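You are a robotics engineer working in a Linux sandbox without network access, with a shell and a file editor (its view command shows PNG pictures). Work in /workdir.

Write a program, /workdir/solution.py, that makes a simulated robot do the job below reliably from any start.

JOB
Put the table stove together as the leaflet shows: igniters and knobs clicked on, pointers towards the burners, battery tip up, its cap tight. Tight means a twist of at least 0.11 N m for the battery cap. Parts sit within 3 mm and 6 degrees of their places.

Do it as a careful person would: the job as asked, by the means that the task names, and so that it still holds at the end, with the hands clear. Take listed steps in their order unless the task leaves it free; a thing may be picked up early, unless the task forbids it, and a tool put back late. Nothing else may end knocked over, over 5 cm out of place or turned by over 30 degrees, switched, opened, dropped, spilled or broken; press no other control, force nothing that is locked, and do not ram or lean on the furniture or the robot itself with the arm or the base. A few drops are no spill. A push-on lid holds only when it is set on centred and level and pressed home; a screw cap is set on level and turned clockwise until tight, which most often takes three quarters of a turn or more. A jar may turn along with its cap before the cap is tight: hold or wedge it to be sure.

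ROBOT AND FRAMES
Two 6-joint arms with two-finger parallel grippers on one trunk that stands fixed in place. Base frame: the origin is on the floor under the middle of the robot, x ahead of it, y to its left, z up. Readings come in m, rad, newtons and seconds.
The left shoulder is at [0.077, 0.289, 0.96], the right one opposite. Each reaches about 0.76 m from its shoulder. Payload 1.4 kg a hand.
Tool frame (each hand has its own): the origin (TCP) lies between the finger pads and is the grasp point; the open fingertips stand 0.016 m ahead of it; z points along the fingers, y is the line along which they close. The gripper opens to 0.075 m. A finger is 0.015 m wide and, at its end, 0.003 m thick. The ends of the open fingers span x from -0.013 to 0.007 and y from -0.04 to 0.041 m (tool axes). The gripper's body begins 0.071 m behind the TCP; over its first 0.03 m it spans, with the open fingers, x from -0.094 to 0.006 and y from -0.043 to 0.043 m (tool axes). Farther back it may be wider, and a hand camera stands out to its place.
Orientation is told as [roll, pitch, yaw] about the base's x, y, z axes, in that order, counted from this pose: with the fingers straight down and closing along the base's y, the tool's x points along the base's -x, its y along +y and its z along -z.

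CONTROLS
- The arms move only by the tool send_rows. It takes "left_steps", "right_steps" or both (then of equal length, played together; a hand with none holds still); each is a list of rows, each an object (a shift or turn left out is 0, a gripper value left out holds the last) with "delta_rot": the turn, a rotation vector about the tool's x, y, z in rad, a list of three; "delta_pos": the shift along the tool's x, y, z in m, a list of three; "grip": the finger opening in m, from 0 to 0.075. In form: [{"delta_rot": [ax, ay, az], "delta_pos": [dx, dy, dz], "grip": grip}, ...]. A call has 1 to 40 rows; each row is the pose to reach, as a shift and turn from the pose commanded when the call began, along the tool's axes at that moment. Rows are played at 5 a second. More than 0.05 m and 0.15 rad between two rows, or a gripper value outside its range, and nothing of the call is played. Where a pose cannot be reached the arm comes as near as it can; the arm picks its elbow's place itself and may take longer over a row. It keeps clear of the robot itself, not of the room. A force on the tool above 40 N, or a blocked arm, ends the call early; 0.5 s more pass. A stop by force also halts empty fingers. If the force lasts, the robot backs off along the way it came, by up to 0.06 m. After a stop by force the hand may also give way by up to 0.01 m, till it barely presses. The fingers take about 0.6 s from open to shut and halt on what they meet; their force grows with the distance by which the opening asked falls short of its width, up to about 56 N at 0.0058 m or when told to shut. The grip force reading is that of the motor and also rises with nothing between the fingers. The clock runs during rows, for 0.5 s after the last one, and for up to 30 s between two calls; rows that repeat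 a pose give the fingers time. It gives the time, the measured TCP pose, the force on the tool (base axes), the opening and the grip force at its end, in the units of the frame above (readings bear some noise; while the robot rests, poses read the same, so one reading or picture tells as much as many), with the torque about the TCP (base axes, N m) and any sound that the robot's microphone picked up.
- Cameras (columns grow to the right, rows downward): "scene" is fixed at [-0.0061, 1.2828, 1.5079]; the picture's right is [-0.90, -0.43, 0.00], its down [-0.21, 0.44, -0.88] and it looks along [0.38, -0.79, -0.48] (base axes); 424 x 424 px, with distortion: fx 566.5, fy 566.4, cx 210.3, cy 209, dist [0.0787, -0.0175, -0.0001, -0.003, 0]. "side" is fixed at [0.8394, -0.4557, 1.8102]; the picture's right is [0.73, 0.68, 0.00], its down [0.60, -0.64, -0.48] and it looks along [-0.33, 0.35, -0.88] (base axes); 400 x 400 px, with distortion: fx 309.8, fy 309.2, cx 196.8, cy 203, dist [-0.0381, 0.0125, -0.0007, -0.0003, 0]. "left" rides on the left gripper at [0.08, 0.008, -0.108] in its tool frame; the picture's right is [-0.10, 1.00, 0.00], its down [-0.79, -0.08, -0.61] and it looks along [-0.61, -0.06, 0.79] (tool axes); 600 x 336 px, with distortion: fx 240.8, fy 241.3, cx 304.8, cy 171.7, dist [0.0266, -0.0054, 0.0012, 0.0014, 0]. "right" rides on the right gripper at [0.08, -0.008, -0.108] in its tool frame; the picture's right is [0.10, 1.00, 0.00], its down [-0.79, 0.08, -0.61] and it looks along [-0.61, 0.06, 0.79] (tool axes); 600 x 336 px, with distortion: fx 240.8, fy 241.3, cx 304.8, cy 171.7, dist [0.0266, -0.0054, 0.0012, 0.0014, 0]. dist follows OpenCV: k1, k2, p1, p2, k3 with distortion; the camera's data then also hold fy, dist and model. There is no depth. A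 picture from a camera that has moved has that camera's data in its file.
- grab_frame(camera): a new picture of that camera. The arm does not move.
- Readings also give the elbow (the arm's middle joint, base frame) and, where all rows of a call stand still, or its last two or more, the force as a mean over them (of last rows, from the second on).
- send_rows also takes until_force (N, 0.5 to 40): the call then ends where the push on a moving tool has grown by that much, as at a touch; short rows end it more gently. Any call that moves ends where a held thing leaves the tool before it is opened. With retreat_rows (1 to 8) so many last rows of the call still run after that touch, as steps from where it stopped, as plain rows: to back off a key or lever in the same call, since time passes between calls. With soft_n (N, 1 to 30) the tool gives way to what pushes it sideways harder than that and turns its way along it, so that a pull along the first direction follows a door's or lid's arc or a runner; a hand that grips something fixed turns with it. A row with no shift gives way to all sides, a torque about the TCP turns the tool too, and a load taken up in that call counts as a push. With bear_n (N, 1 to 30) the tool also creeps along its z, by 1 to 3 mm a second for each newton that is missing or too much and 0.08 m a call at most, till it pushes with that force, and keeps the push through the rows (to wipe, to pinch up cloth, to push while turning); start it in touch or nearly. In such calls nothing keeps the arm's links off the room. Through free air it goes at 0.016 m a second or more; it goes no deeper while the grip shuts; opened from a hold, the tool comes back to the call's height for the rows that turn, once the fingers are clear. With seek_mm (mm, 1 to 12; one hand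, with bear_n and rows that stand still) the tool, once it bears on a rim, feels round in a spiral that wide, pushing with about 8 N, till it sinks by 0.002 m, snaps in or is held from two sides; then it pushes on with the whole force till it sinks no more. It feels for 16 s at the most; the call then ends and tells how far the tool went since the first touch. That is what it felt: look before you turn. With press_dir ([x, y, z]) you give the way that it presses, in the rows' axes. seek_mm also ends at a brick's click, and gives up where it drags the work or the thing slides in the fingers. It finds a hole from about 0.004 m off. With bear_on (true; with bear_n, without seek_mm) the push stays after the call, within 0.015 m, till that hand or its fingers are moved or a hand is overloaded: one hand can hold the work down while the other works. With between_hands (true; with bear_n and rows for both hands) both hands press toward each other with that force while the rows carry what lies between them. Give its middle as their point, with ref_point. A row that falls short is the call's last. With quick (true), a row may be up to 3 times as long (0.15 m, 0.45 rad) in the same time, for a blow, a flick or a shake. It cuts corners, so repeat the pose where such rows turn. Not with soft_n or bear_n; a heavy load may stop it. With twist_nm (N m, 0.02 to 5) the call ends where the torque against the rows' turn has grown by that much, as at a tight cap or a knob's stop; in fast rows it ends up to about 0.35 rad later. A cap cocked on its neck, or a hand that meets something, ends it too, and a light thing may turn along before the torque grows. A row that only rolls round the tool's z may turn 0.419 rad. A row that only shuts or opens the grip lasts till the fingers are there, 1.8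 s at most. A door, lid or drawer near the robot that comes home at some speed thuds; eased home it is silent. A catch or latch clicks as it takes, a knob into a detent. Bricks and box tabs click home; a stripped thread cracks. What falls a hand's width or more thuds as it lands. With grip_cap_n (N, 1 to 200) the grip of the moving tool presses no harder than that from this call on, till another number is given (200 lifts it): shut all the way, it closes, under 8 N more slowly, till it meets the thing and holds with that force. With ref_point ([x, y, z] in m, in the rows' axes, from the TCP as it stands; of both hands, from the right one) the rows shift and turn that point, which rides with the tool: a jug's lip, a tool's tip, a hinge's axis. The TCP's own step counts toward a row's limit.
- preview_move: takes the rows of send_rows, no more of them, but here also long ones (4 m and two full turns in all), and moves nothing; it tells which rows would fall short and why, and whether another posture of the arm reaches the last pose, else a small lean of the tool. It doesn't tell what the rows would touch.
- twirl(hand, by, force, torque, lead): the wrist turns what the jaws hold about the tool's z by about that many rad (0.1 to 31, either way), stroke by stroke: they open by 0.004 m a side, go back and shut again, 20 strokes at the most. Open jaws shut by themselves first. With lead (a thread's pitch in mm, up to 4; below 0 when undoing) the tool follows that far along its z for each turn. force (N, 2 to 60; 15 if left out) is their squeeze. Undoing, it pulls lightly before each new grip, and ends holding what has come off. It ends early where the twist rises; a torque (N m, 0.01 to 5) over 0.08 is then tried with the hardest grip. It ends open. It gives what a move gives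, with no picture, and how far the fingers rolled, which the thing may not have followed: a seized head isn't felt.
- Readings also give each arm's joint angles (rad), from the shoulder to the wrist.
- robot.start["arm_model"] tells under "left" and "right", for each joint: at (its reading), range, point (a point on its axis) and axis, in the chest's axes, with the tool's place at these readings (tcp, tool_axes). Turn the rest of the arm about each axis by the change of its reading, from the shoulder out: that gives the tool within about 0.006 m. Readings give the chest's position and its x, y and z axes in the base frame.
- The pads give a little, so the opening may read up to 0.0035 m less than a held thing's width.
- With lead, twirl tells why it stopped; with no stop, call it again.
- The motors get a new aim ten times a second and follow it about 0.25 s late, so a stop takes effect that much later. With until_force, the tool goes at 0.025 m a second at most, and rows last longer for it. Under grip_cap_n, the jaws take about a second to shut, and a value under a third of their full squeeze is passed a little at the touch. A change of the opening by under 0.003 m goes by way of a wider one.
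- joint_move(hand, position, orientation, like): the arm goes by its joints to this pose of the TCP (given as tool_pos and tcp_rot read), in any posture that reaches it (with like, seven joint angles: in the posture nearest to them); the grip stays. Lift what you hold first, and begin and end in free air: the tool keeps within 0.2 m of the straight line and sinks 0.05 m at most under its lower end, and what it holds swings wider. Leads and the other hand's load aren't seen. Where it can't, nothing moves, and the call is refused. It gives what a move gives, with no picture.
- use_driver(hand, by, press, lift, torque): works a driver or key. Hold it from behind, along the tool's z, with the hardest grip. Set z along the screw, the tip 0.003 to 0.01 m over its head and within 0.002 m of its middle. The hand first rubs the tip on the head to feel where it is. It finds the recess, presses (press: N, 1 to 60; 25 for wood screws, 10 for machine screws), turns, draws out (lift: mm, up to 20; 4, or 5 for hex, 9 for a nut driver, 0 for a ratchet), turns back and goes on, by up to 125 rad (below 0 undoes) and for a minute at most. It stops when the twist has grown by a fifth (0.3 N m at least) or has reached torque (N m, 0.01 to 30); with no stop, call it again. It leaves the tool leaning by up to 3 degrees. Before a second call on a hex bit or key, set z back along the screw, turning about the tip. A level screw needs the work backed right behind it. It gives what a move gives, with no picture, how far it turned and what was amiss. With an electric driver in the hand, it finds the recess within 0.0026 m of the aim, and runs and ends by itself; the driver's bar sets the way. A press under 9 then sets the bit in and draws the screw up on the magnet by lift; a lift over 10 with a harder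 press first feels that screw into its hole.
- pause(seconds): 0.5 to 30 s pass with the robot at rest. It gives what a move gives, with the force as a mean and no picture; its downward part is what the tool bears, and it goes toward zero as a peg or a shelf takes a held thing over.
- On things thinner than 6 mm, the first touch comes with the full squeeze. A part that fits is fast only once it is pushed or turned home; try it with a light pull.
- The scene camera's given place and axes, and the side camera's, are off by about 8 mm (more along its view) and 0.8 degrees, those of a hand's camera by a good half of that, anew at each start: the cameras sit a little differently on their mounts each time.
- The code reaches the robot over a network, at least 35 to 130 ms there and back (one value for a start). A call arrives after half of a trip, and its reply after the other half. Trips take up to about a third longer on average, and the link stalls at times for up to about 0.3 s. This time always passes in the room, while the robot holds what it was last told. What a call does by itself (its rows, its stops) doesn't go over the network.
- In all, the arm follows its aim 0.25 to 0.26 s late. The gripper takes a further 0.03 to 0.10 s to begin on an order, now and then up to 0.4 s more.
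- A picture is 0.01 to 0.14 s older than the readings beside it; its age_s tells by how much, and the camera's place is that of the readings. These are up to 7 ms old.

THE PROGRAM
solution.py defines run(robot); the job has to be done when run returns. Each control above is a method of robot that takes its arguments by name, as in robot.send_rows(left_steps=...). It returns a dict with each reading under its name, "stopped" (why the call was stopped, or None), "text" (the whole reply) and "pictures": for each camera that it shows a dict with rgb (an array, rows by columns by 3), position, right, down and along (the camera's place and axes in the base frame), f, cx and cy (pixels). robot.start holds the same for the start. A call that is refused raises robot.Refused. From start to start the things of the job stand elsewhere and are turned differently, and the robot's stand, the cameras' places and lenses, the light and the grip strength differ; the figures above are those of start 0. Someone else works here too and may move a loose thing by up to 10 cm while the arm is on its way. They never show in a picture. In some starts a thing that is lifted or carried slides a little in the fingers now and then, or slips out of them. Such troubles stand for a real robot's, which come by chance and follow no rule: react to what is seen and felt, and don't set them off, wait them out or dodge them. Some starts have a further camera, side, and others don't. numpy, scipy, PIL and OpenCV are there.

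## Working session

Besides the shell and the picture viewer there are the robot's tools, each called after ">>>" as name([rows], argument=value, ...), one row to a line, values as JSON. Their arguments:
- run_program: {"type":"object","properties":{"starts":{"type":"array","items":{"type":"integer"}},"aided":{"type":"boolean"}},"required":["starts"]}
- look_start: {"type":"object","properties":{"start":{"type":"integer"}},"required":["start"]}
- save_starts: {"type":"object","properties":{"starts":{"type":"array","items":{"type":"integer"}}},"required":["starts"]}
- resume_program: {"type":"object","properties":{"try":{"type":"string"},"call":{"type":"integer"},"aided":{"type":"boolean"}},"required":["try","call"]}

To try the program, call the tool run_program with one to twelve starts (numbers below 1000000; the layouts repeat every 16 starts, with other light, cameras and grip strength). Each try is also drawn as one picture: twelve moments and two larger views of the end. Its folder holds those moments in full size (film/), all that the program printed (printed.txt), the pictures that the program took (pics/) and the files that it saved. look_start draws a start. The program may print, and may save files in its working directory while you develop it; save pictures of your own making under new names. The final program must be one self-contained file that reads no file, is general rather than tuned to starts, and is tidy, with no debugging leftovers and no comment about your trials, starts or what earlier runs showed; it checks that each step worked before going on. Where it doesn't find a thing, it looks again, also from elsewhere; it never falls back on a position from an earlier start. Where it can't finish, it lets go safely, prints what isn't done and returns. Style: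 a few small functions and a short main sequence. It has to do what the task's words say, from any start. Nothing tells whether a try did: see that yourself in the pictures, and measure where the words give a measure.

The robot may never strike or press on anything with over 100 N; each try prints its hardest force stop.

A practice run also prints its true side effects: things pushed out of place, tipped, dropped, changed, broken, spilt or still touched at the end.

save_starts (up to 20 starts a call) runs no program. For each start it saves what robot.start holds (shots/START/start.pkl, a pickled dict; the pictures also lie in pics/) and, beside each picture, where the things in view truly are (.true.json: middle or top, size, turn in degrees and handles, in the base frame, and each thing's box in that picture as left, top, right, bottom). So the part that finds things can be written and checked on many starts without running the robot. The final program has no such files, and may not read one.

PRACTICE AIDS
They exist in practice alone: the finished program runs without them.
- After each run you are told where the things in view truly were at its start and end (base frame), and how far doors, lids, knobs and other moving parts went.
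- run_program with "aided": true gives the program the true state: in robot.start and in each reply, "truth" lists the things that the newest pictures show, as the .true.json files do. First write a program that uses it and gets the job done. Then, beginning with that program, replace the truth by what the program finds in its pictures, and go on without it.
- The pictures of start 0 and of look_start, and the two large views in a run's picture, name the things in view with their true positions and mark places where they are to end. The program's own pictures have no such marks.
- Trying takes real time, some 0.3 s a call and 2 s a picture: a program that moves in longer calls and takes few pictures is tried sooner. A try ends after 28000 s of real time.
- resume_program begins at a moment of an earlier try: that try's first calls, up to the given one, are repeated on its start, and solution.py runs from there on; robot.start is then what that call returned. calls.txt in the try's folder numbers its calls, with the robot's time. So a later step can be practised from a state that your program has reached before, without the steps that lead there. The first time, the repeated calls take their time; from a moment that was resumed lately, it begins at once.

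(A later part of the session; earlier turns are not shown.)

```bash
cd /workdir && cat dev/run_dev.py dev/logw.py && cat src/25_things.py && cat src/70_plan.py src/60_scene.py
```

```text
import pickle,os,time,json,traceback
def snapshot(w):
    return dict(arms=[{k:v for k,v in vars(a).items() if k!='robot' and k!='chain'} for a in w.arms],stove=w.stove.pose,mat=w.mat.shape.bars,
        **{g:[{**{k:v for k,v in vars(p).items() if k not in('kind','shape')},'name':p.kind.name} for p in getattr(w,g)] for g in('loose','fitted')})
def restore(robot,s):
    K={k.name:k for k in LEAFLET}; w=Work.__new__(Work); w.arms=[]
    for d in s['arms']:
        a=Arm(SimpleNamespace(start=s['start']),d['side']); vars(a).update(d); a.robot=robot; w.arms.append(a)
    w.stove=SimpleNamespace(shape=STOVE,pose=s['stove']); w.mat=SimpleNamespace(shape=Shape(bars=s['mat']/MM),pose=np.eye(4))
    for g in('loose','fitted'):
        setattr(w,g,[])
        for d in s[g]: p=Part(K[d['name']],None,None); vars(p).update(d); getattr(w,g).append(p)
    return w
def instrument(robot):
    out=open('trace.txt','w',buffering=1); f=lambda v,k=1e3:' '.join('%.1f'%x for x in np.ravel(v)*k)
    def say(*a): print(robot.calls(),*a,file=out)
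    robot.say=say
    def wrap(cls,name,after,before=None):
        if not hasattr(cls,name): return
        g=getattr(cls,name)
        def h(*a,**kw):
            b=before(*a,**kw) if before else None
            try: r=g(*a,**kw)
            except Trouble as e: say('TROUBLE',name,e); raise
            after(r,b,*a,**kw); return r
        setattr(cls,name,h)
    def sent(r,b,arm,aims,grip=None,**o):
        R=[x for x in robot.log[b:] if x[0]=='send_rows'][-1][2]; went=[v for k,v in R.items() if 'first touch' in k]
        if o or r or 'heard' in R: say('  send',{k:v for k,v in o.items() if k!='press_dir'} or '','t%.0f'%R['time'],'F',f(R[arm.side+'_ft_force'],1),'Mz %.2f'%R[arm.side+'_moment'][2],(r or '')[:100],R.get('heard',''),went and 'went '+f(went))
    wrap(Arm,'send',sent,lambda *a,**k:len(robot.log))
    wrap(Arm,'ease',lambda r,b,arm:norm(arm.reading[:3,3]-b)>0.002 and say('  ease',f(arm.reading[:3,3]-b)),lambda arm:arm.reading[:3,3])
    wrap(Arm,'approach',lambda r,b,arm,goal,*a,**k:say('  appr',f(step_between(goal,arm.tool,goal[:3,3])[:3]),'|',f(step_between(goal,arm.tool,goal[:3,3])[3:],1/DEG)))
    wrap(Arm,'correct',lambda r,b,arm,found,p:say('  stove %.2f len %d sur %.1f'%(found.support,found.length,found.surprise),'step',f(found.step[:3])))
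    def viewed(r,b,w,arm,load=None): robot.note('look',arm.side,r.camera,arm.tool,arm.gap,arm.grey,[(getattr(getattr(t,'kind',None),'name','stove'),t.pose) for t in w.hiding()],load and load.kind.name)
    wrap(Work,'look',viewed)
    def matched(n):
        def m(r,b,w,arm,part,*a,**k):
            x=''
            if n=='load':
                S=min((w.stove.pose@s for s in part.kind.seats),key=lambda S:norm(S[:3,3]-part.pose[:3,3])); x='at '+f(part.pose[:3,3]-S[:3,3])+' tilt %.1f gap %.1f'%(tilt_of(part.pose)/DEG,arm.gap*1e3)+(' SLID' if part.taken is not b else '')+(' yaw %.1f'%(wrapped(yaw_of(part.pose)-yaw_of(S),2*np.pi/part.kind.folds)/DEG) if part.kind.folds else '')
            say('  '+n,'%.2f sur %.1f'%(r.support,r.surprise),'step',f(r.step[:3]),x)
            robot.note('look',arm.side,arm.tool@arm.mount,arm.tool,arm.gap,arm.grey,[(part.kind.name,part.pose)],n)
        return m
    wrap(Work,'recheck',matched('recheck')); wrap(Work,'measure_load',matched('load'),lambda w,arm,p:p.taken)
    wrap(Work,'inspect',lambda r,b,w,arm,p:say(' inspect',r,'%.2f'%p.score,'moved',f(p.middle-b),'at',f(p.pose[:3,3]),'tilt %.0f'%(tilt_of(p.pose)/DEG)),lambda w,arm,p:p.middle)
    wrap(Work,'search',lambda r,b,w,k,v:say(' search',len(v),r,r and '%.2f '%w.loose[-1].score+f(w.loose[-1].middle)))
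    wrap(Work,'pick',lambda r,b,w,arm,p,g:say(' picked',arm.side,'z %.1f pitch %.0f gap %.1f'%(p.pose[2,3]*1e3,np.degrees(np.arccos(-g[2,2])),arm.gap*1e3)))
    for n in('plan','place','find','fit_part','go'): wrap(Work,n,lambda *a,**k:0)
    wrap(Work,'sits',lambda r,b,w,arm,p,T:say(' sits',r,'%.2f'%w.last[1].support,f(w.last[0].pose[:3,3]-T[:3,3]),'tilt %.1f'%(tilt_of(w.last[0].pose)/DEG),'droop',f(arm.droop)))
    wrap(Work,'take_stock',lambda r,b,w:say('stock',len(w.loose),' '.join('%s:%.2f'%(p.kind.name[0]+p.kind.name.split()[-1][:4],p.score) for p in w.loose),'mat',f(w.mat.shape.bars[0,:,:2])))
def run(robot):
    cfg=json.load(open('/workdir/dev/cfg.json')); cfg.update(cfg.get(os.getcwd().split('start')[-1],{})); robot=Logged(robot); instrument(robot); exec(cfg.get('patch',''),globals())
    try:
        if cfg.get('resume'):
            s=pickle.load(open('/workdir/runs/%s/cp%02d.pkl'%tuple(cfg['resume']),'rb')); robot.base=s['calls']; robot.log.append(('base',s['calls'],{},0)); w=restore(robot,s); start=s['start']; first=cfg['resume'][1]
        else: w=Work(robot); w.take_stock(); start=robot.start; first=0
        for k,(kind,seat) in enumerate((kind,seat) for kind in LEAFLET for seat in kind.seats):
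            if k<first or k not in cfg.get('only',range(99)): continue
            pickle.dump({**snapshot(w),'start':start,'calls':robot.calls()},open('cp%02d.pkl'%k,'wb'))
            if k>=cfg.get('stop',99): break
            robot.say('==',k,kind.name,'cpu %.0f'%time.process_time())
            try: w.fit_part(kind,seat)
            except Trouble as e: pass
            except Exception: robot.say(traceback.format_exc()[-700:])
    finally: robot.save()
class Logged:
    """development only: records every call"""
    def __init__(s,robot):
        s._r=robot; s.base=0; s.n=0; s.start=robot.start; s.Refused=robot.Refused; s.log=[('start',{},s._pack(robot.start),time.time())]
    def _pack(s,r):
        r=dict(r); r['pictures']={c:{**p,'rgb':cv2.imencode('.jpg',p['rgb'],[cv2.IMWRITE_JPEG_QUALITY,97,cv2.IMWRITE_JPEG_SAMPLING_FACTOR,cv2.IMWRITE_JPEG_SAMPLING_FACTOR_444])[1]} for c,p in r.get('pictures',{}).items()}
        return r
    def __getattr__(s,n):
        f=getattr(s._r,n)
        def g(**kw):
            r=f(**kw); s.n+=1; s.log.append((n,kw,s._pack(r),time.time())); return r
        return g
    def calls(s): return s.base+s.n
    def note(s,*a): s.log.append(('note',a,{},time.time()))
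    def save(s): pickle.dump(s.log,open('log.pkl','wb'))
# ---------------------------------------------------------------- the stove and its parts (in mm)

# The stove's frame: the middle of its top plate, x from the knobs to the burners, the large burner at +y.
TABLE_Z, MAT_Z, PLATE_Z = 0.74, 0.75, 0.805
SEAT_X, KNOB_X, SIDE_Y, SEAT_TOP = 31.4, -77.3, 95.9, 11.4
STOVE = Shape(
    [disc for y, r, pin in ((SIDE_Y, 44.25, 37), (-SIDE_Y, 37.25, 30)) for disc in (
        (14.5, r, 0, SEAT_TOP, SEAT_X, y), (0, 2.1, SEAT_TOP, 20, SEAT_X - pin, y),
        (0, 11.6, 0, 2, KNOB_X, y), (0, 4, 2, 19.3, KNOB_X, y))] + [(8, 11.3, 0, 13.2, KNOB_X, 0)],
    [((-109.8, -190, -55), (109.8, 190, 0))], lowest=-1)


class Kind:
    """A sort of part.

    paint: rings (colour, inner and outer radius, height) by which it is known; the first one is searched for.
    seats: where parts of this sort belong on the stove; sink: how far they go down from the first touch.
    width and tip: what the fingers span, and how high over the part's foot their tips stay.
    offsets: where the fingers hold it, from its axis; folds: in how many turns it looks the same (0: in all).
    """

    def __init__(self, name, shape, paint, seats, sink, width, tip, offsets=((0, 0),), folds=0, yaw=0, press=0):
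        self.name, self.shape, self.paint, self.folds, self.press = name, shape, paint, folds, press
        self.seats = [pose(np.array(seat) * MM, UP * yaw * DEG) for seat in seats]
        self.sink, self.width, self.tip, self.offsets = sink * MM, width * MM, tip * MM, np.array(offsets) * MM
        self.slender = shape.top > 3 * shape.radius


def spill_ring(size, r, y):
    rim = r * 8 / 7 + 32.85
    return Kind(size + " spill ring", Shape([(rim - 1.3, rim, 0, 12.5), (r + 16, rim - 0.5, 0, 0.6)]),
                [("grey", r + 18, rim - 4, 12.5)], [(SEAT_X, y, 0)], SEAT_TOP, 4.5, 4, [(0, rim - 1.5), (0, 1.5 - rim)])


def burner_base(size, r, y):
    return Kind(size + " burner base", Shape([(8, r, 10, 18.6), (8, r - 6.8, 18, 22), (8, 14, 0, 10.5)]),
                [("dark", 0, 6, 22), ("grey", 10, r - 8, 22)], [(SEAT_X, y, 2.5)], 9, 2 * r, 11.5)


def flame_ring(size, r, y):
    return Kind(size + " flame ring", Shape([(r - 5.1, r, 0, 11.6)]),
                [("brass", r - 4.5, r - 0.5, 11.6)], [(SEAT_X, y, 21)], 3.5, 2 * r, 3)


def burner_cap(size, r, y):
    return Kind(size + " burner cap", Shape([(0, r + 1, 5, 10.5), (0, r - 7, 0, 9.5), (0, r * 0.62, 6, 13.5)], dark=True),
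                [("dark", 0, r - 1, 13.5)], [(SEAT_X, y, 27)], 5.5, 2 * r + 2, 3.5)


def pan_support(size, r, y):
    ring, tip = r * 8 / 7 + 40.35, r - 3.5
    bars = [bar for R in turns(UP, np.arange(4) * np.pi / 2)[:, :3, :3] for bar in (
        (R @ [ring - 5.9, -2.6, 4], R @ [ring - 0.5, 2.6, 55]), (R @ [tip, -2.8, 47], R @ [ring - 5, 2.8, 55]))]
    return Kind(size + " pan support", Shape([(ring - 6.25, ring, 0, 10)], bars, dark=True),
                [("dark", ring - 5.5, ring - 1, 10)], [(SEAT_X, y, 0)], 12.5, 6.5, 44,
                [(tip + 15, 0), (-tip - 15, 0), (8 - ring, 0)], folds=4, yaw=45)


def for_both_burners(make):
    return make("large", 29, SIDE_Y), make("small", 22, -SIDE_Y)


IGNITER = Kind("igniter", Shape([(0, 6, 0, 20.2), (0, 4.4, 19, 22.4)]), [("white", 2, 4, 22.4)],
               [(SEAT_X - 37, SIDE_Y, SEAT_TOP), (SEAT_X - 30, -SIDE_Y, SEAT_TOP)], 8.6, 12, 6, press=20)
COLLAR = Kind("knob collar", Shape([(12.2, 22, 0, 8.2)]), [("red", 13.5, 20.5, 8.2)],
              [(KNOB_X, SIDE_Y, 0), (KNOB_X, -SIDE_Y, 0)], 2, 44, 2)
KNOB = Kind("knob", Shape([(0, 17, 0, 20), (0, 15.5, 10, 22)], dark=True), [("dark", 0, 14, 22), ("dark", 17, 17, 12)],
            [(KNOB_X, SIDE_Y, 9), (KNOB_X, -SIDE_Y, 9)], 10.5, 34, 6, folds=1, press=20)
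BATTERY = Kind("battery", Shape([(0, 7, 0, 35), (0, 7, 35, 49)]), [("green", 7, 7, 20), ("green", 7, 7, 30), ("grey", 7, 7, 42)],
               [(KNOB_X, 0, -33)], 46, 14, 37)
BATTERY_CAP = Kind("battery cap", Shape([(0, 16.5, 0, 21.4), (0, 9.9, 20, 27.3)]), [("orange", 0, 8, 27.3), ("dark", 16.5, 16.5, 14)],
                   [(KNOB_X, 0, 4)], 13, 33, 7)
LEAFLET = (*for_both_burners(spill_ring), IGNITER, *for_both_burners(burner_base), *for_both_burners(flame_ring),
           *for_both_burners(burner_cap), *for_both_burners(pan_support), COLLAR, KNOB, BATTERY, BATTERY_CAP)


# ---------------------------------------------------------------- planning grasps

HEADINGS = turns(UP, np.arange(24) * np.pi / 12)


def opening_for(kind):
    return min(kind.width + 0.02, OPEN)


def crowding(gaps):
    return np.where(gaps > -0.001, 4 * np.exp((0.002 - gaps) / 0.0025), np.inf)


@functools.cache
def grasps_of(kind):
    """Tool poses in the part's frame, by heading and by style, and what each of them costs."""
    styles, costs = [], []
    pitches = np.arange(-65, 66, 5) if kind.slender else np.arange(-30, 51, 5)
    for (rank, offset), pitch in itertools.product(enumerate(kind.offsets), pitches * DEG):
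        tool = tool_facing([0], [pitch])[0]
        pinch = carry(tool, np.array([0.6 + 3 * np.clip(pitch / 0.5, -1, 1), 0, 15.3]) * MM)
        tool[:3, 3] = offset[0] - pinch[0], offset[1], kind.tip - carry(tool, finger_corners(0)[0, 0])[:, 2].min()
        styles.append(tool)
        costs.append(((pitch - 0.1) / 0.6) ** 2 + 0.3 * (rank == 2))
    own = SimpleNamespace(shape=kind.shape, pose=pose([0.5, 0, 0.8]))
    costs = np.tile(costs + crowding(clearance(own.pose @ styles, opening_for(kind), [own])), (len(HEADINGS), 1))
    if kind.folds == 4:
        costs[np.arange(len(HEADINGS)) % 6 > 0] = np.inf
    return HEADINGS[:, None] @ np.array(styles), costs


def strain(arms, kind, T, things):
    """For each arm and each grasp on a part at this pose, how awkward it is; infinite if out of reach or blocked."""
    tools = T @ grasps_of(kind)[0]
    room = np.array([np.minimum(*(arm.chain.room(arm.joints_for(lifted(tools, up))) for up in (0, 0.025))) for arm in arms])
    reached, blocked = (room > 0.02).any(0), np.full(tools.shape[:2], np.inf)
    if reached.any():
        blocked[reached] = crowding(clearance(lifted(tools[reached], 0.003), opening_for(kind), things))
    return np.where(room > 0.02, 4 * np.exp(-room.clip(0) / 0.12) + blocked, np.inf)


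def by_yaw(table):
    """The strain for each yaw at which the part may be set down."""
    return np.array([np.roll(table, -k, axis=1) for k in range(len(HEADINGS))])


def next_leg(arms, part, seat, things, spots):
    """The arm, the grasp and the pose to carry the part to: its seat, or one of the spots for a change of grasp."""
    kind, (grasps, style), change = part.kind, grasps_of(part.kind), 4
    start = strain(arms, kind, part.pose, things) + style
    targets, ends = seat @ HEADINGS, by_yaw(strain(arms, kind, seat, things))
    if kind is BATTERY_CAP:
        ends = np.max([np.roll(ends, k, axis=0) for k in range(6)], 0)
    if kind.folds:
        targets, ends = targets[::len(HEADINGS) // kind.folds], ends[::len(HEADINGS) // kind.folds]
    if (start + ends).min() > 2.5 * change and (spots := spots()):
        rests, onward = np.vstack([by_yaw(strain(arms, kind, spot, things)) for spot in spots]), ends
        for _ in range(2):
            via = rests + (rests + style + onward.min(0) + change).min((1, 2, 3), keepdims=True)
            onward = np.vstack([ends, via])
        targets, ends = np.vstack([targets, *(spot @ HEADINGS for spot in spots)]), onward
    target, arm, heading, way = np.unravel_index(np.argmin(start + ends), ends.shape)
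    cost = (start + ends).min()
    if cost == np.inf:
        raise Trouble("no grasp brings it to its place")
    return SimpleNamespace(arm=arms[arm], grasp=grasps[heading, way], target=targets[target], cost=cost,
                           last=norm(targets[target][:3, 3] - seat[:3, 3]) < 1e-6)


def free_spots(kind, stove, mat, things):
    """Level places on the stove's plate and on the mat where a part of this kind can be set down for a while."""
    (near, right, _), (far, left, _) = mat.shape.bars[0]
    r, spots = kind.shape.radius, []
    plate = carry(stove.pose, lattice((-108 + r / MM, 108 - r / MM, 13), (-188 + r / MM, 188 - r / MM, 25), (0, 0, 1)))
    floor = lattice(((near + r) / MM + 5, min(far - r, 0.62) / MM, 16), ((right + r) / MM + 5, (left - r) / MM - 5, 40), (750, 750, 1))
    places = np.vstack([plate, floor])
    gaps = np.min([thing.shape.distance(carry(inverse(thing.pose), places + UP * up)) for up in (0.012,)
                   for thing in things if thing is not mat and thing is not stove] + [np.full(len(places), 1.0)], 0)
    local = carry(inverse(stove.pose), places)
    beside = norm(local[:, None, :2] - STOVE.discs[:, 4:]) - STOVE.discs[:, 1]
    gaps = np.minimum(gaps, np.where(places[:, 2] > MAT_Z + 0.01, beside.min(1), STOVE.distance(local) - 0.01))
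    for place in places[np.argsort(-np.minimum(gaps - r, 0.03) + 0.05 * abs(places[:, 1]))]:
        if gaps[np.argmin(norm(places - place))] > r + 0.008 and all(norm(place - spot) > 0.06 for spot in spots):
            spots.append(place)
    return [pose(spot) for spot in spots[:30]]


# ---------------------------------------------------------------- moving about the table

STAND = SimpleNamespace(shape=Shape(bars=[((-200, -450, 700), (165, 450, 862))]), pose=np.eye(4))


def tool_facing(heading, pitch):
    """Tool poses at the origin whose fingers lean by the pitch from straight down towards the heading."""
    heading, pitch = (a.ravel() for a in np.meshgrid(heading, pitch))
    return turns(UP, heading) @ turns(LEFT, -pitch) @ FINGERS_DOWN


def lifted(tools, by):
    return pose(UP * by) @ tools


def clearance(tools, gap, things, load=None):
    """For each tool pose, how far the hand and its load keep from the table and the things, up to 30 mm."""
    points, room = hand_points(gap)
    if load is not None:
        carried = carry(load.in_hand, load.shape.points[::3])
        points, room = np.vstack([points, carried]), np.r_[room, np.zeros(len(carried))]
    points = carry(tools.reshape(-1, 4, 4), points)
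    low = points[..., 2] < PLATE_Z + 0.1
    spots = points[low]
    gaps = np.minimum(spots[:, 2] - TABLE_Z, 0.035)
    for thing in things:
        local = carry(inverse(thing.pose), spots)
        near = (local[:, 0] ** 2 + local[:, 1] ** 2 < (thing.shape.radius + 0.03) ** 2) & (local[:, 2] < thing.shape.top + 0.03)
        gaps[near] = np.minimum(gaps[near], thing.shape.distance(local[near]))
    everywhere = np.full(low.shape, 0.035)
    everywhere[low] = gaps
    return (everywhere - room).min(-1).clip(None, 0.03).reshape(tools.shape[:-2])


def raised(arm, q, height):
    """Joint angles that hold the tool at the height or above, as nearly over its place at q as the arm can."""
    tool = arm.tool_at(q)
    inward = unit((arm.chain.foot - tool[:3, 3]) * [1, 1, 0])
    options = [nudged(lifted(tool, max(height - tool[2, 3], 0)), np.r_[inward * pull, np.cross(UP, inward) * -lean], tool[:3, 3])
               for lean in (0, 0.15, 0.3, 0.5) for pull in (0, 0.01, -0.01, 0.02, -0.02, 0.04, -0.04, 0.06, 0.09)]
    joints = arm.joints_for(np.array(options))
    return next((q for q in joints if arm.chain.room(q) > 0.02), q)


def route(arm, goal, things, load=None, margin=0.02):
    """The lowest path to the goal's joint angles that keeps clear of everything."""
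    def slack(path):
        legs = [np.linspace(a, b, int(norm(b - a) / 0.04) + 2) for a, b in zip([arm.q, *path], path)]
        tools = np.array([arm.tool_at(q) for q in np.vstack(legs)])
        gaps = clearance(tools, arm.gap, things, load)
        ends = [gaps[i] - 0.001 + 0.25 * norm(tools[:, :3, 3] - tools[i, :3, 3]) for i in (0, -1)]
        return (gaps - np.minimum(np.minimum(*ends), margin)).min()

    ends, tried = np.array([arm.tool[:3, 3], arm.tool_at(goal)[:3, 3]]), []
    level = max(ends[:, 2].max(), PLATE_Z + 0.04 if norm(ends[0] - ends[1]) > 0.12 else 0)
    for lift in (None, 0, 0.02, 0.04, 0.07, 0.1, 0.14, 0.18)[int(ends[:, 2].min() < level - 0.04):]:
        path = [goal] if lift is None else [raised(arm, arm.q, level + lift), raised(arm, goal, level + lift), goal]
        tried.append((slack(path), path))
        if tried[-1][0] >= 0:
            break
    return max(tried, key=lambda entry: entry[0])[1]


def vantage(arm, target, distance, things, heading, pitch):
    """Joint angles from which the camera shows the target in the free part of its picture.

    The heading, counted from the arm's own, and the pitch are wishes, in degrees.
    """
    headings, pitches = np.arange(-90, 91, 15), np.arange(-25, 46, 5)
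    away = target - arm.chain.foot
    tools = tool_facing(np.arctan2(away[1], away[0]) + headings * DEG, pitches * DEG)
    tools[:, :3, 3] = target - tools[:, :3, :3] @ (arm.mount[:3, 3] + distance * np.array([-0.36, 0, 0.93]))
    joints = arm.joints_for(tools)
    cost = (abs(pitches - pitch)[:, None] + 0.25 * abs(headings - heading)).ravel().astype(float)
    usable = arm.chain.room(joints) > 0.08
    for thing in things:
        back = inverse(thing.pose)
        cost += 40 * thing.shape.hides(carry(back @ tools, [arm.mount[:3, 3]])[:, 0], carry(back, target))
    usable[usable] = clearance(tools[usable], arm.gap, things) > 0.02
    return joints[np.argmin(np.where(usable, cost, np.inf))] if usable.any() else None
```

>>> run_program(starts=[31,47,63,79,95,111])

```text
start 31: the program ran to its end; ended at 408 s after 182 calls; force stops 0; side effects: none; picture: runs/011_start31/film.png
truly, at the start (base frame, m): table stove body middle [0.474, -0.07, 0.788], turned -90.0 degrees; large spill ring middle [0.553, 0.22, 0.756], turned -90.0 degrees; large burner base middle [0.428, 0.18, 0.761], turned -90.0 degrees; large flame ring middle [0.39, 0.26, 0.756], turned -63.0 degrees; large burner cap middle [0.319, 0.362, 0.757], turned 129.0 degrees; large pan support middle [0.536, 0.413, 0.778], turned 157.0 degrees; knob collar middle [0.289, 0.145, 0.754], turned 38.0 degrees; small spill ring middle [0.53, -0.333, 0.756], turned 92.0 degrees; small burner base middle [0.421, -0.512, 0.761], turned 111.0 degrees; small flame ring middle [0.403, -0.437, 0.756], turned 136.0 degrees; small burner cap middle [0.311, -0.548, 0.757], turned -154.0 degrees; small pan support middle [0.538, -0.515, 0.778], turned -90.0 degrees; knob collar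 middle [0.4, -0.325, 0.754], turned 76.0 degrees; battery middle [0.318, -0.276, 0.775], turned 60.0 degrees; igniter middle [0.328, -0.147, 0.762], turned -56.0 degrees; control knob middle [0.651, 0.273, 0.751], turned -85.0 degrees
truly, at the end (base frame, m): table stove body middle [0.474, -0.07, 0.788], turned -90.0 degrees; large spill ring middle [0.496, 0.025, 0.811], turned -101.0 degrees; large burner base middle [0.428, 0.18, 0.761], turned -90.0 degrees; large flame ring middle [0.39, 0.26, 0.756], turned -63.0 degrees; large burner cap middle [0.319, 0.362, 0.757], turned 129.0 degrees; large pan support middle [0.496, 0.024, 0.833], turned 90.0 degrees; knob collar middle [0.289, 0.145, 0.754], turned 38.0 degrees; small spill ring middle [0.496, -0.165, 0.811], turned 101.0 degrees; small burner base middle [0.421, -0.512, 0.761], turned 111.0 degrees; small flame ring middle [0.403, -0.437, 0.756], turned 136.0 degrees; small burner cap middle [0.311, -0.548, 0.757], turned -154.0 degrees; small pan support middle [0.495, -0.164, 0.833], turned 1.0 degrees; knob collar middle [0.4, -0.325, 0.754], turned 76.0 degrees; battery middle [0.318, -0.276, 0.775], turned 60.0 degrees; igniter middle [0.328, -0.147, 0.762], turned -56.0 degrees; control knob middle [0.651, 0.273, 0.751], turned -85.0 degrees

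start 47: the program ran to its end; ended at 228 s after 113 calls; force stops 0; side effects: none; picture: runs/011_start47/film.png
truly, at the start (base frame, m): table stove body middle [0.474, -0.07, 0.788], turned -90.0 degrees; large spill ring middle [0.553, 0.22, 0.756], turned -90.0 degrees; large burner base middle [0.428, 0.18, 0.761], turned -90.0 degrees; large flame ring middle [0.39, 0.26, 0.756], turned -63.0 degrees; large burner cap middle [0.319, 0.362, 0.757], turned 129.0 degrees; large pan support middle [0.536, 0.413, 0.778], turned 157.0 degrees; knob collar middle [0.289, 0.145, 0.754], turned 38.0 degrees; small spill ring middle [0.53, -0.333, 0.756], turned 92.0 degrees; small burner base middle [0.421, -0.512, 0.761], turned 111.0 degrees; small flame ring middle [0.403, -0.437, 0.756], turned 136.0 degrees; small burner cap middle [0.311, -0.548, 0.757], turned -154.0 degrees; small pan support middle [0.538, -0.515, 0.778], turned -90.0 degrees; knob collar middle [0.4, -0.325, 0.754], turned 76.0 degrees; battery middle [0.318, -0.276, 0.775], turned 60.0 degrees; igniter middle [0.328, -0.147, 0.762], turned -56.0 degrees; control knob middle [0.651, 0.273, 0.751], turned -85.0 degrees
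truly, at the end (base frame, m): table stove body middle [0.474, -0.07, 0.788], turned -90.0 degrees; large spill ring middle [0.553, 0.22, 0.756], turned -90.0 degrees; large burner base middle [0.428, 0.18, 0.761], turned -90.0 degrees; large flame ring middle [0.39, 0.26, 0.756], turned -63.0 degrees; large burner cap middle [0.319, 0.362, 0.757], turned 129.0 degrees; large pan support middle [0.536, 0.413, 0.778], turned 157.0 degrees; knob collar middle [0.289, 0.145, 0.754], turned 38.0 degrees; small spill ring middle [0.53, -0.333, 0.756], turned 92.0 degrees; small burner base middle [0.421, -0.512, 0.761], turned 111.0 degrees; small flame ring middle [0.403, -0.437, 0.756], turned 136.0 degrees; small burner cap middle [0.311, -0.548, 0.757], turned -154.0 degrees; small pan support middle [0.538, -0.515, 0.778], turned -90.0 degrees; knob collar middle [0.4, -0.325, 0.754], turned 76.0 degrees; battery middle [0.318, -0.276, 0.775], turned 60.0 degrees; igniter middle [0.458, 0.025, 0.83], turned -87.0 degrees; control knob middle [0.651, 0.273, 0.751], turned -85.0 degrees

start 63: the program ran to its end; ended at 375 s after 162 calls; force stops 0; side effects: none; picture: runs/011_start63/film.png
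truly, at the start (base frame, m): table stove body middle [0.474, -0.07, 0.788], turned -90.0 degrees; large spill ring middle [0.553, 0.22, 0.756], turned -90.0 degrees; large burner base middle [0.428, 0.18, 0.761], turned -90.0 degrees; large flame ring middle [0.39, 0.26, 0.756], turned -63.0 degrees; large burner cap middle [0.319, 0.362, 0.757], turned 129.0 degrees; large pan support middle [0.536, 0.413, 0.778], turned 157.0 degrees; knob collar middle [0.289, 0.145, 0.754], turned 38.0 degrees; small spill ring middle [0.53, -0.333, 0.756], turned 92.0 degrees; small burner base middle [0.421, -0.512, 0.761], turned 111.0 degrees; small flame ring middle [0.403, -0.437, 0.756], turned 136.0 degrees; small burner cap middle [0.311, -0.548, 0.757], turned -154.0 degrees; small pan support middle [0.538, -0.515, 0.778], turned -90.0 degrees; knob collar middle [0.4, -0.325, 0.754], turned 76.0 degrees; battery middle [0.318, -0.276, 0.775], turned 60.0 degrees; igniter middle [0.328, -0.147, 0.762], turned -56.0 degrees; control knob middle [0.651, 0.273, 0.751], turned -85.0 degrees
truly, at the end (base frame, m): table stove body middle [0.474, -0.07, 0.788], turned -90.0 degrees; large spill ring middle [0.553, 0.22, 0.756], turned -90.0 degrees; large burner base middle [0.428, 0.18, 0.761], turned -90.0 degrees; large flame ring middle [0.39, 0.26, 0.756], turned -63.0 degrees; large burner cap middle [0.319, 0.362, 0.757], turned 129.0 degrees; large pan support middle [0.536, 0.413, 0.778], turned 157.0 degrees; knob collar middle [0.289, 0.145, 0.754], turned 38.0 degrees; small spill ring middle [0.53, -0.333, 0.756], turned 92.0 degrees; small burner base middle [0.495, -0.165, 0.819], turned 159.0 degrees; small flame ring middle [0.495, -0.165, 0.832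], turned 171.0 degrees; small burner cap middle [0.496, -0.165, 0.839], turned -93.0 degrees; small pan support middle [0.538, -0.515, 0.778], turned -90.0 degrees; knob collar middle [0.4, -0.325, 0.754], turned 76.0 degrees; battery middle [0.318, -0.276, 0.775], turned 60.0 degrees; control knob middle [0.651, 0.273, 0.751], turned -85.0 degrees; igniter middle [0.246, -0.097, 0.752], turned -90.0 degrees

start 79: the program ran to its end; ended at 361 s after 172 calls; force stops 0; side effects: none; picture: runs/011_start79/film.png
truly, at the start (base frame, m): table stove body middle [0.474, -0.07, 0.788], turned -90.0 degrees; large spill ring middle [0.553, 0.22, 0.756], turned -90.0 degrees; large burner base middle [0.428, 0.18, 0.761], turned -90.0 degrees; large flame ring middle [0.39, 0.26, 0.756], turned -63.0 degrees; large burner cap middle [0.319, 0.362, 0.757], turned 129.0 degrees; large pan support middle [0.536, 0.413, 0.778], turned 157.0 degrees; knob collar middle [0.289, 0.145, 0.754], turned 38.0 degrees; small spill ring middle [0.53, -0.333, 0.756], turned 92.0 degrees; small burner base middle [0.421, -0.512, 0.761], turned 111.0 degrees; small flame ring middle [0.403, -0.437, 0.756], turned 136.0 degrees; small burner cap middle [0.311, -0.548, 0.757], turned -154.0 degrees; small pan support middle [0.538, -0.515, 0.778], turned -90.0 degrees; knob collar middle [0.4, -0.325, 0.754], turned 76.0 degrees; battery middle [0.318, -0.276, 0.775], turned 60.0 degrees; igniter middle [0.328, -0.147, 0.762], turned -56.0 degrees; control knob middle [0.651, 0.273, 0.751], turned -85.0 degrees
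truly, at the end (base frame, m): table stove body middle [0.474, -0.07, 0.788], turned -90.0 degrees; large spill ring middle [0.553, 0.22, 0.756], turned -90.0 degrees; large burner base middle [0.428, 0.18, 0.761], turned -90.0 degrees; large flame ring middle [0.39, 0.26, 0.756], turned -63.0 degrees; large burner cap middle [0.319, 0.362, 0.757], turned 129.0 degrees; large pan support middle [0.536, 0.413, 0.778], turned 157.0 degrees; knob collar middle [0.387, 0.026, 0.809], turned 23.0 degrees; small spill ring middle [0.53, -0.333, 0.756], turned 92.0 degrees; small burner base middle [0.421, -0.512, 0.761], turned 111.0 degrees; small flame ring middle [0.403, -0.437, 0.756], turned 136.0 degrees; small burner cap middle [0.311, -0.548, 0.757], turned -154.0 degrees; small pan support middle [0.538, -0.515, 0.778], turned -90.0 degrees; knob collar middle [0.387, -0.165, 0.809], turned 106.0 degrees; battery middle [0.318, -0.276, 0.775], turned 60.0 degrees; igniter middle [0.328, -0.147, 0.762], turned -56.0 degrees; control knob middle [0.387, -0.165, 0.825], turned -80.0 degrees

start 95: the program ran to its end; ended at 1105 s after 513 calls; force stops 0; side effects: stove spark on the floor; picture: runs/011_start95/film.png
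truly, at the start (base frame, m): table stove body middle [0.474, -0.07, 0.788], turned -90.0 degrees; large spill ring middle [0.553, 0.22, 0.756], turned -90.0 degrees; large burner base middle [0.428, 0.18, 0.761], turned -90.0 degrees; large flame ring middle [0.39, 0.26, 0.756], turned -63.0 degrees; large burner cap middle [0.319, 0.362, 0.757], turned 129.0 degrees; large pan support middle [0.536, 0.413, 0.778], turned 157.0 degrees; knob collar middle [0.289, 0.145, 0.754], turned 38.0 degrees; small spill ring middle [0.53, -0.333, 0.756], turned 92.0 degrees; small burner base middle [0.421, -0.512, 0.761], turned 111.0 degrees; small flame ring middle [0.403, -0.437, 0.756], turned 136.0 degrees; small burner cap middle [0.311, -0.548, 0.757], turned -154.0 degrees; small pan support middle [0.538, -0.515, 0.778], turned -90.0 degrees; knob collar middle [0.4, -0.325, 0.754], turned 76.0 degrees; battery middle [0.318, -0.276, 0.775], turned 60.0 degrees; igniter middle [0.328, -0.147, 0.762], turned -56.0 degrees; control knob middle [0.651, 0.273, 0.751], turned -85.0 degrees
truly, at the end (base frame, m): table stove body middle [0.474, -0.07, 0.788], turned -90.0 degrees; large spill ring middle [0.553, 0.22, 0.756], turned -90.0 degrees; large burner base middle [0.428, 0.18, 0.761], turned -90.0 degrees; large flame ring middle [0.39, 0.26, 0.756], turned -63.0 degrees; large burner cap middle [0.319, 0.362, 0.757], turned 129.0 degrees; large pan support middle [0.536, 0.413, 0.778], turned 157.0 degrees; knob collar middle [0.289, 0.145, 0.754], turned 38.0 degrees; small spill ring middle [0.53, -0.333, 0.756], turned 92.0 degrees; small burner base middle [0.421, -0.512, 0.761], turned 111.0 degrees; small flame ring middle [0.403, -0.437, 0.756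], turned 136.0 degrees; small burner cap middle [0.311, -0.548, 0.757], turned -154.0 degrees; small pan support middle [0.538, -0.515, 0.778], turned -90.0 degrees; knob collar middle [0.4, -0.325, 0.754], turned 76.0 degrees; battery middle [0.311, -0.276, 0.775], turned 59.0 degrees; igniter middle [0.328, -0.147, 0.762], turned -56.0 degrees; control knob middle [0.651, 0.273, 0.751], turned -85.0 degrees

start 111: the program ran to its end; ended at 279 s after 136 calls; force stops 0; side effects: none; picture: runs/011_start111/film.png
truly, at the start (base frame, m): table stove body middle [0.474, -0.07, 0.788], turned -90.0 degrees; large spill ring middle [0.553, 0.22, 0.756], turned -90.0 degrees; large burner base middle [0.428, 0.18, 0.761], turned -90.0 degrees; large flame ring middle [0.39, 0.26, 0.756], turned -63.0 degrees; large burner cap middle [0.319, 0.362, 0.757], turned 129.0 degrees; large pan support middle [0.536, 0.413, 0.778], turned 157.0 degrees; knob collar middle [0.289, 0.145, 0.754], turned 38.0 degrees; small spill ring middle [0.53, -0.333, 0.756], turned 92.0 degrees; small burner base middle [0.421, -0.512, 0.761], turned 111.0 degrees; small flame ring middle [0.403, -0.437, 0.756], turned 136.0 degrees; small burner cap middle [0.311, -0.548, 0.757], turned -154.0 degrees; small pan support middle [0.538, -0.515, 0.778], turned -90.0 degrees; knob collar middle [0.4, -0.325, 0.754], turned 76.0 degrees; battery middle [0.318, -0.276, 0.775], turned 60.0 degrees; igniter middle [0.328, -0.147, 0.762], turned -56.0 degrees; control knob middle [0.651, 0.273, 0.751], turned -85.0 degrees
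truly, at the end (base frame, m): table stove body middle [0.474, -0.07, 0.788], turned -90.0 degrees; large spill ring middle [0.553, 0.22, 0.756], turned -90.0 degrees; large burner base middle [0.496, 0.025, 0.819], turned -61.0 degrees; large flame ring middle [0.39, 0.26, 0.756], turned -63.0 degrees; large burner cap middle [0.319, 0.362, 0.757], turned 129.0 degrees; large pan support middle [0.536, 0.413, 0.778], turned 157.0 degrees; knob collar middle [0.289, 0.145, 0.754], turned 38.0 degrees; small spill ring middle [0.496, -0.165, 0.811], turned 101.0 degrees; small burner base middle [0.421, -0.512, 0.761], turned 111.0 degrees; small flame ring middle [0.403, -0.437, 0.756], turned 136.0 degrees; small burner cap middle [0.311, -0.548, 0.757], turned -154.0 degrees; small pan support middle [0.538, -0.515, 0.778], turned -90.0 degrees; knob collar middle [0.4, -0.325, 0.754], turned 76.0 degrees; battery middle [0.318, -0.276, 0.775], turned 60.0 degrees; igniter middle [0.328, -0.147, 0.762], turned -56.0 degrees; control knob middle [0.651, 0.273, 0.751], turned -85.0 degrees
```

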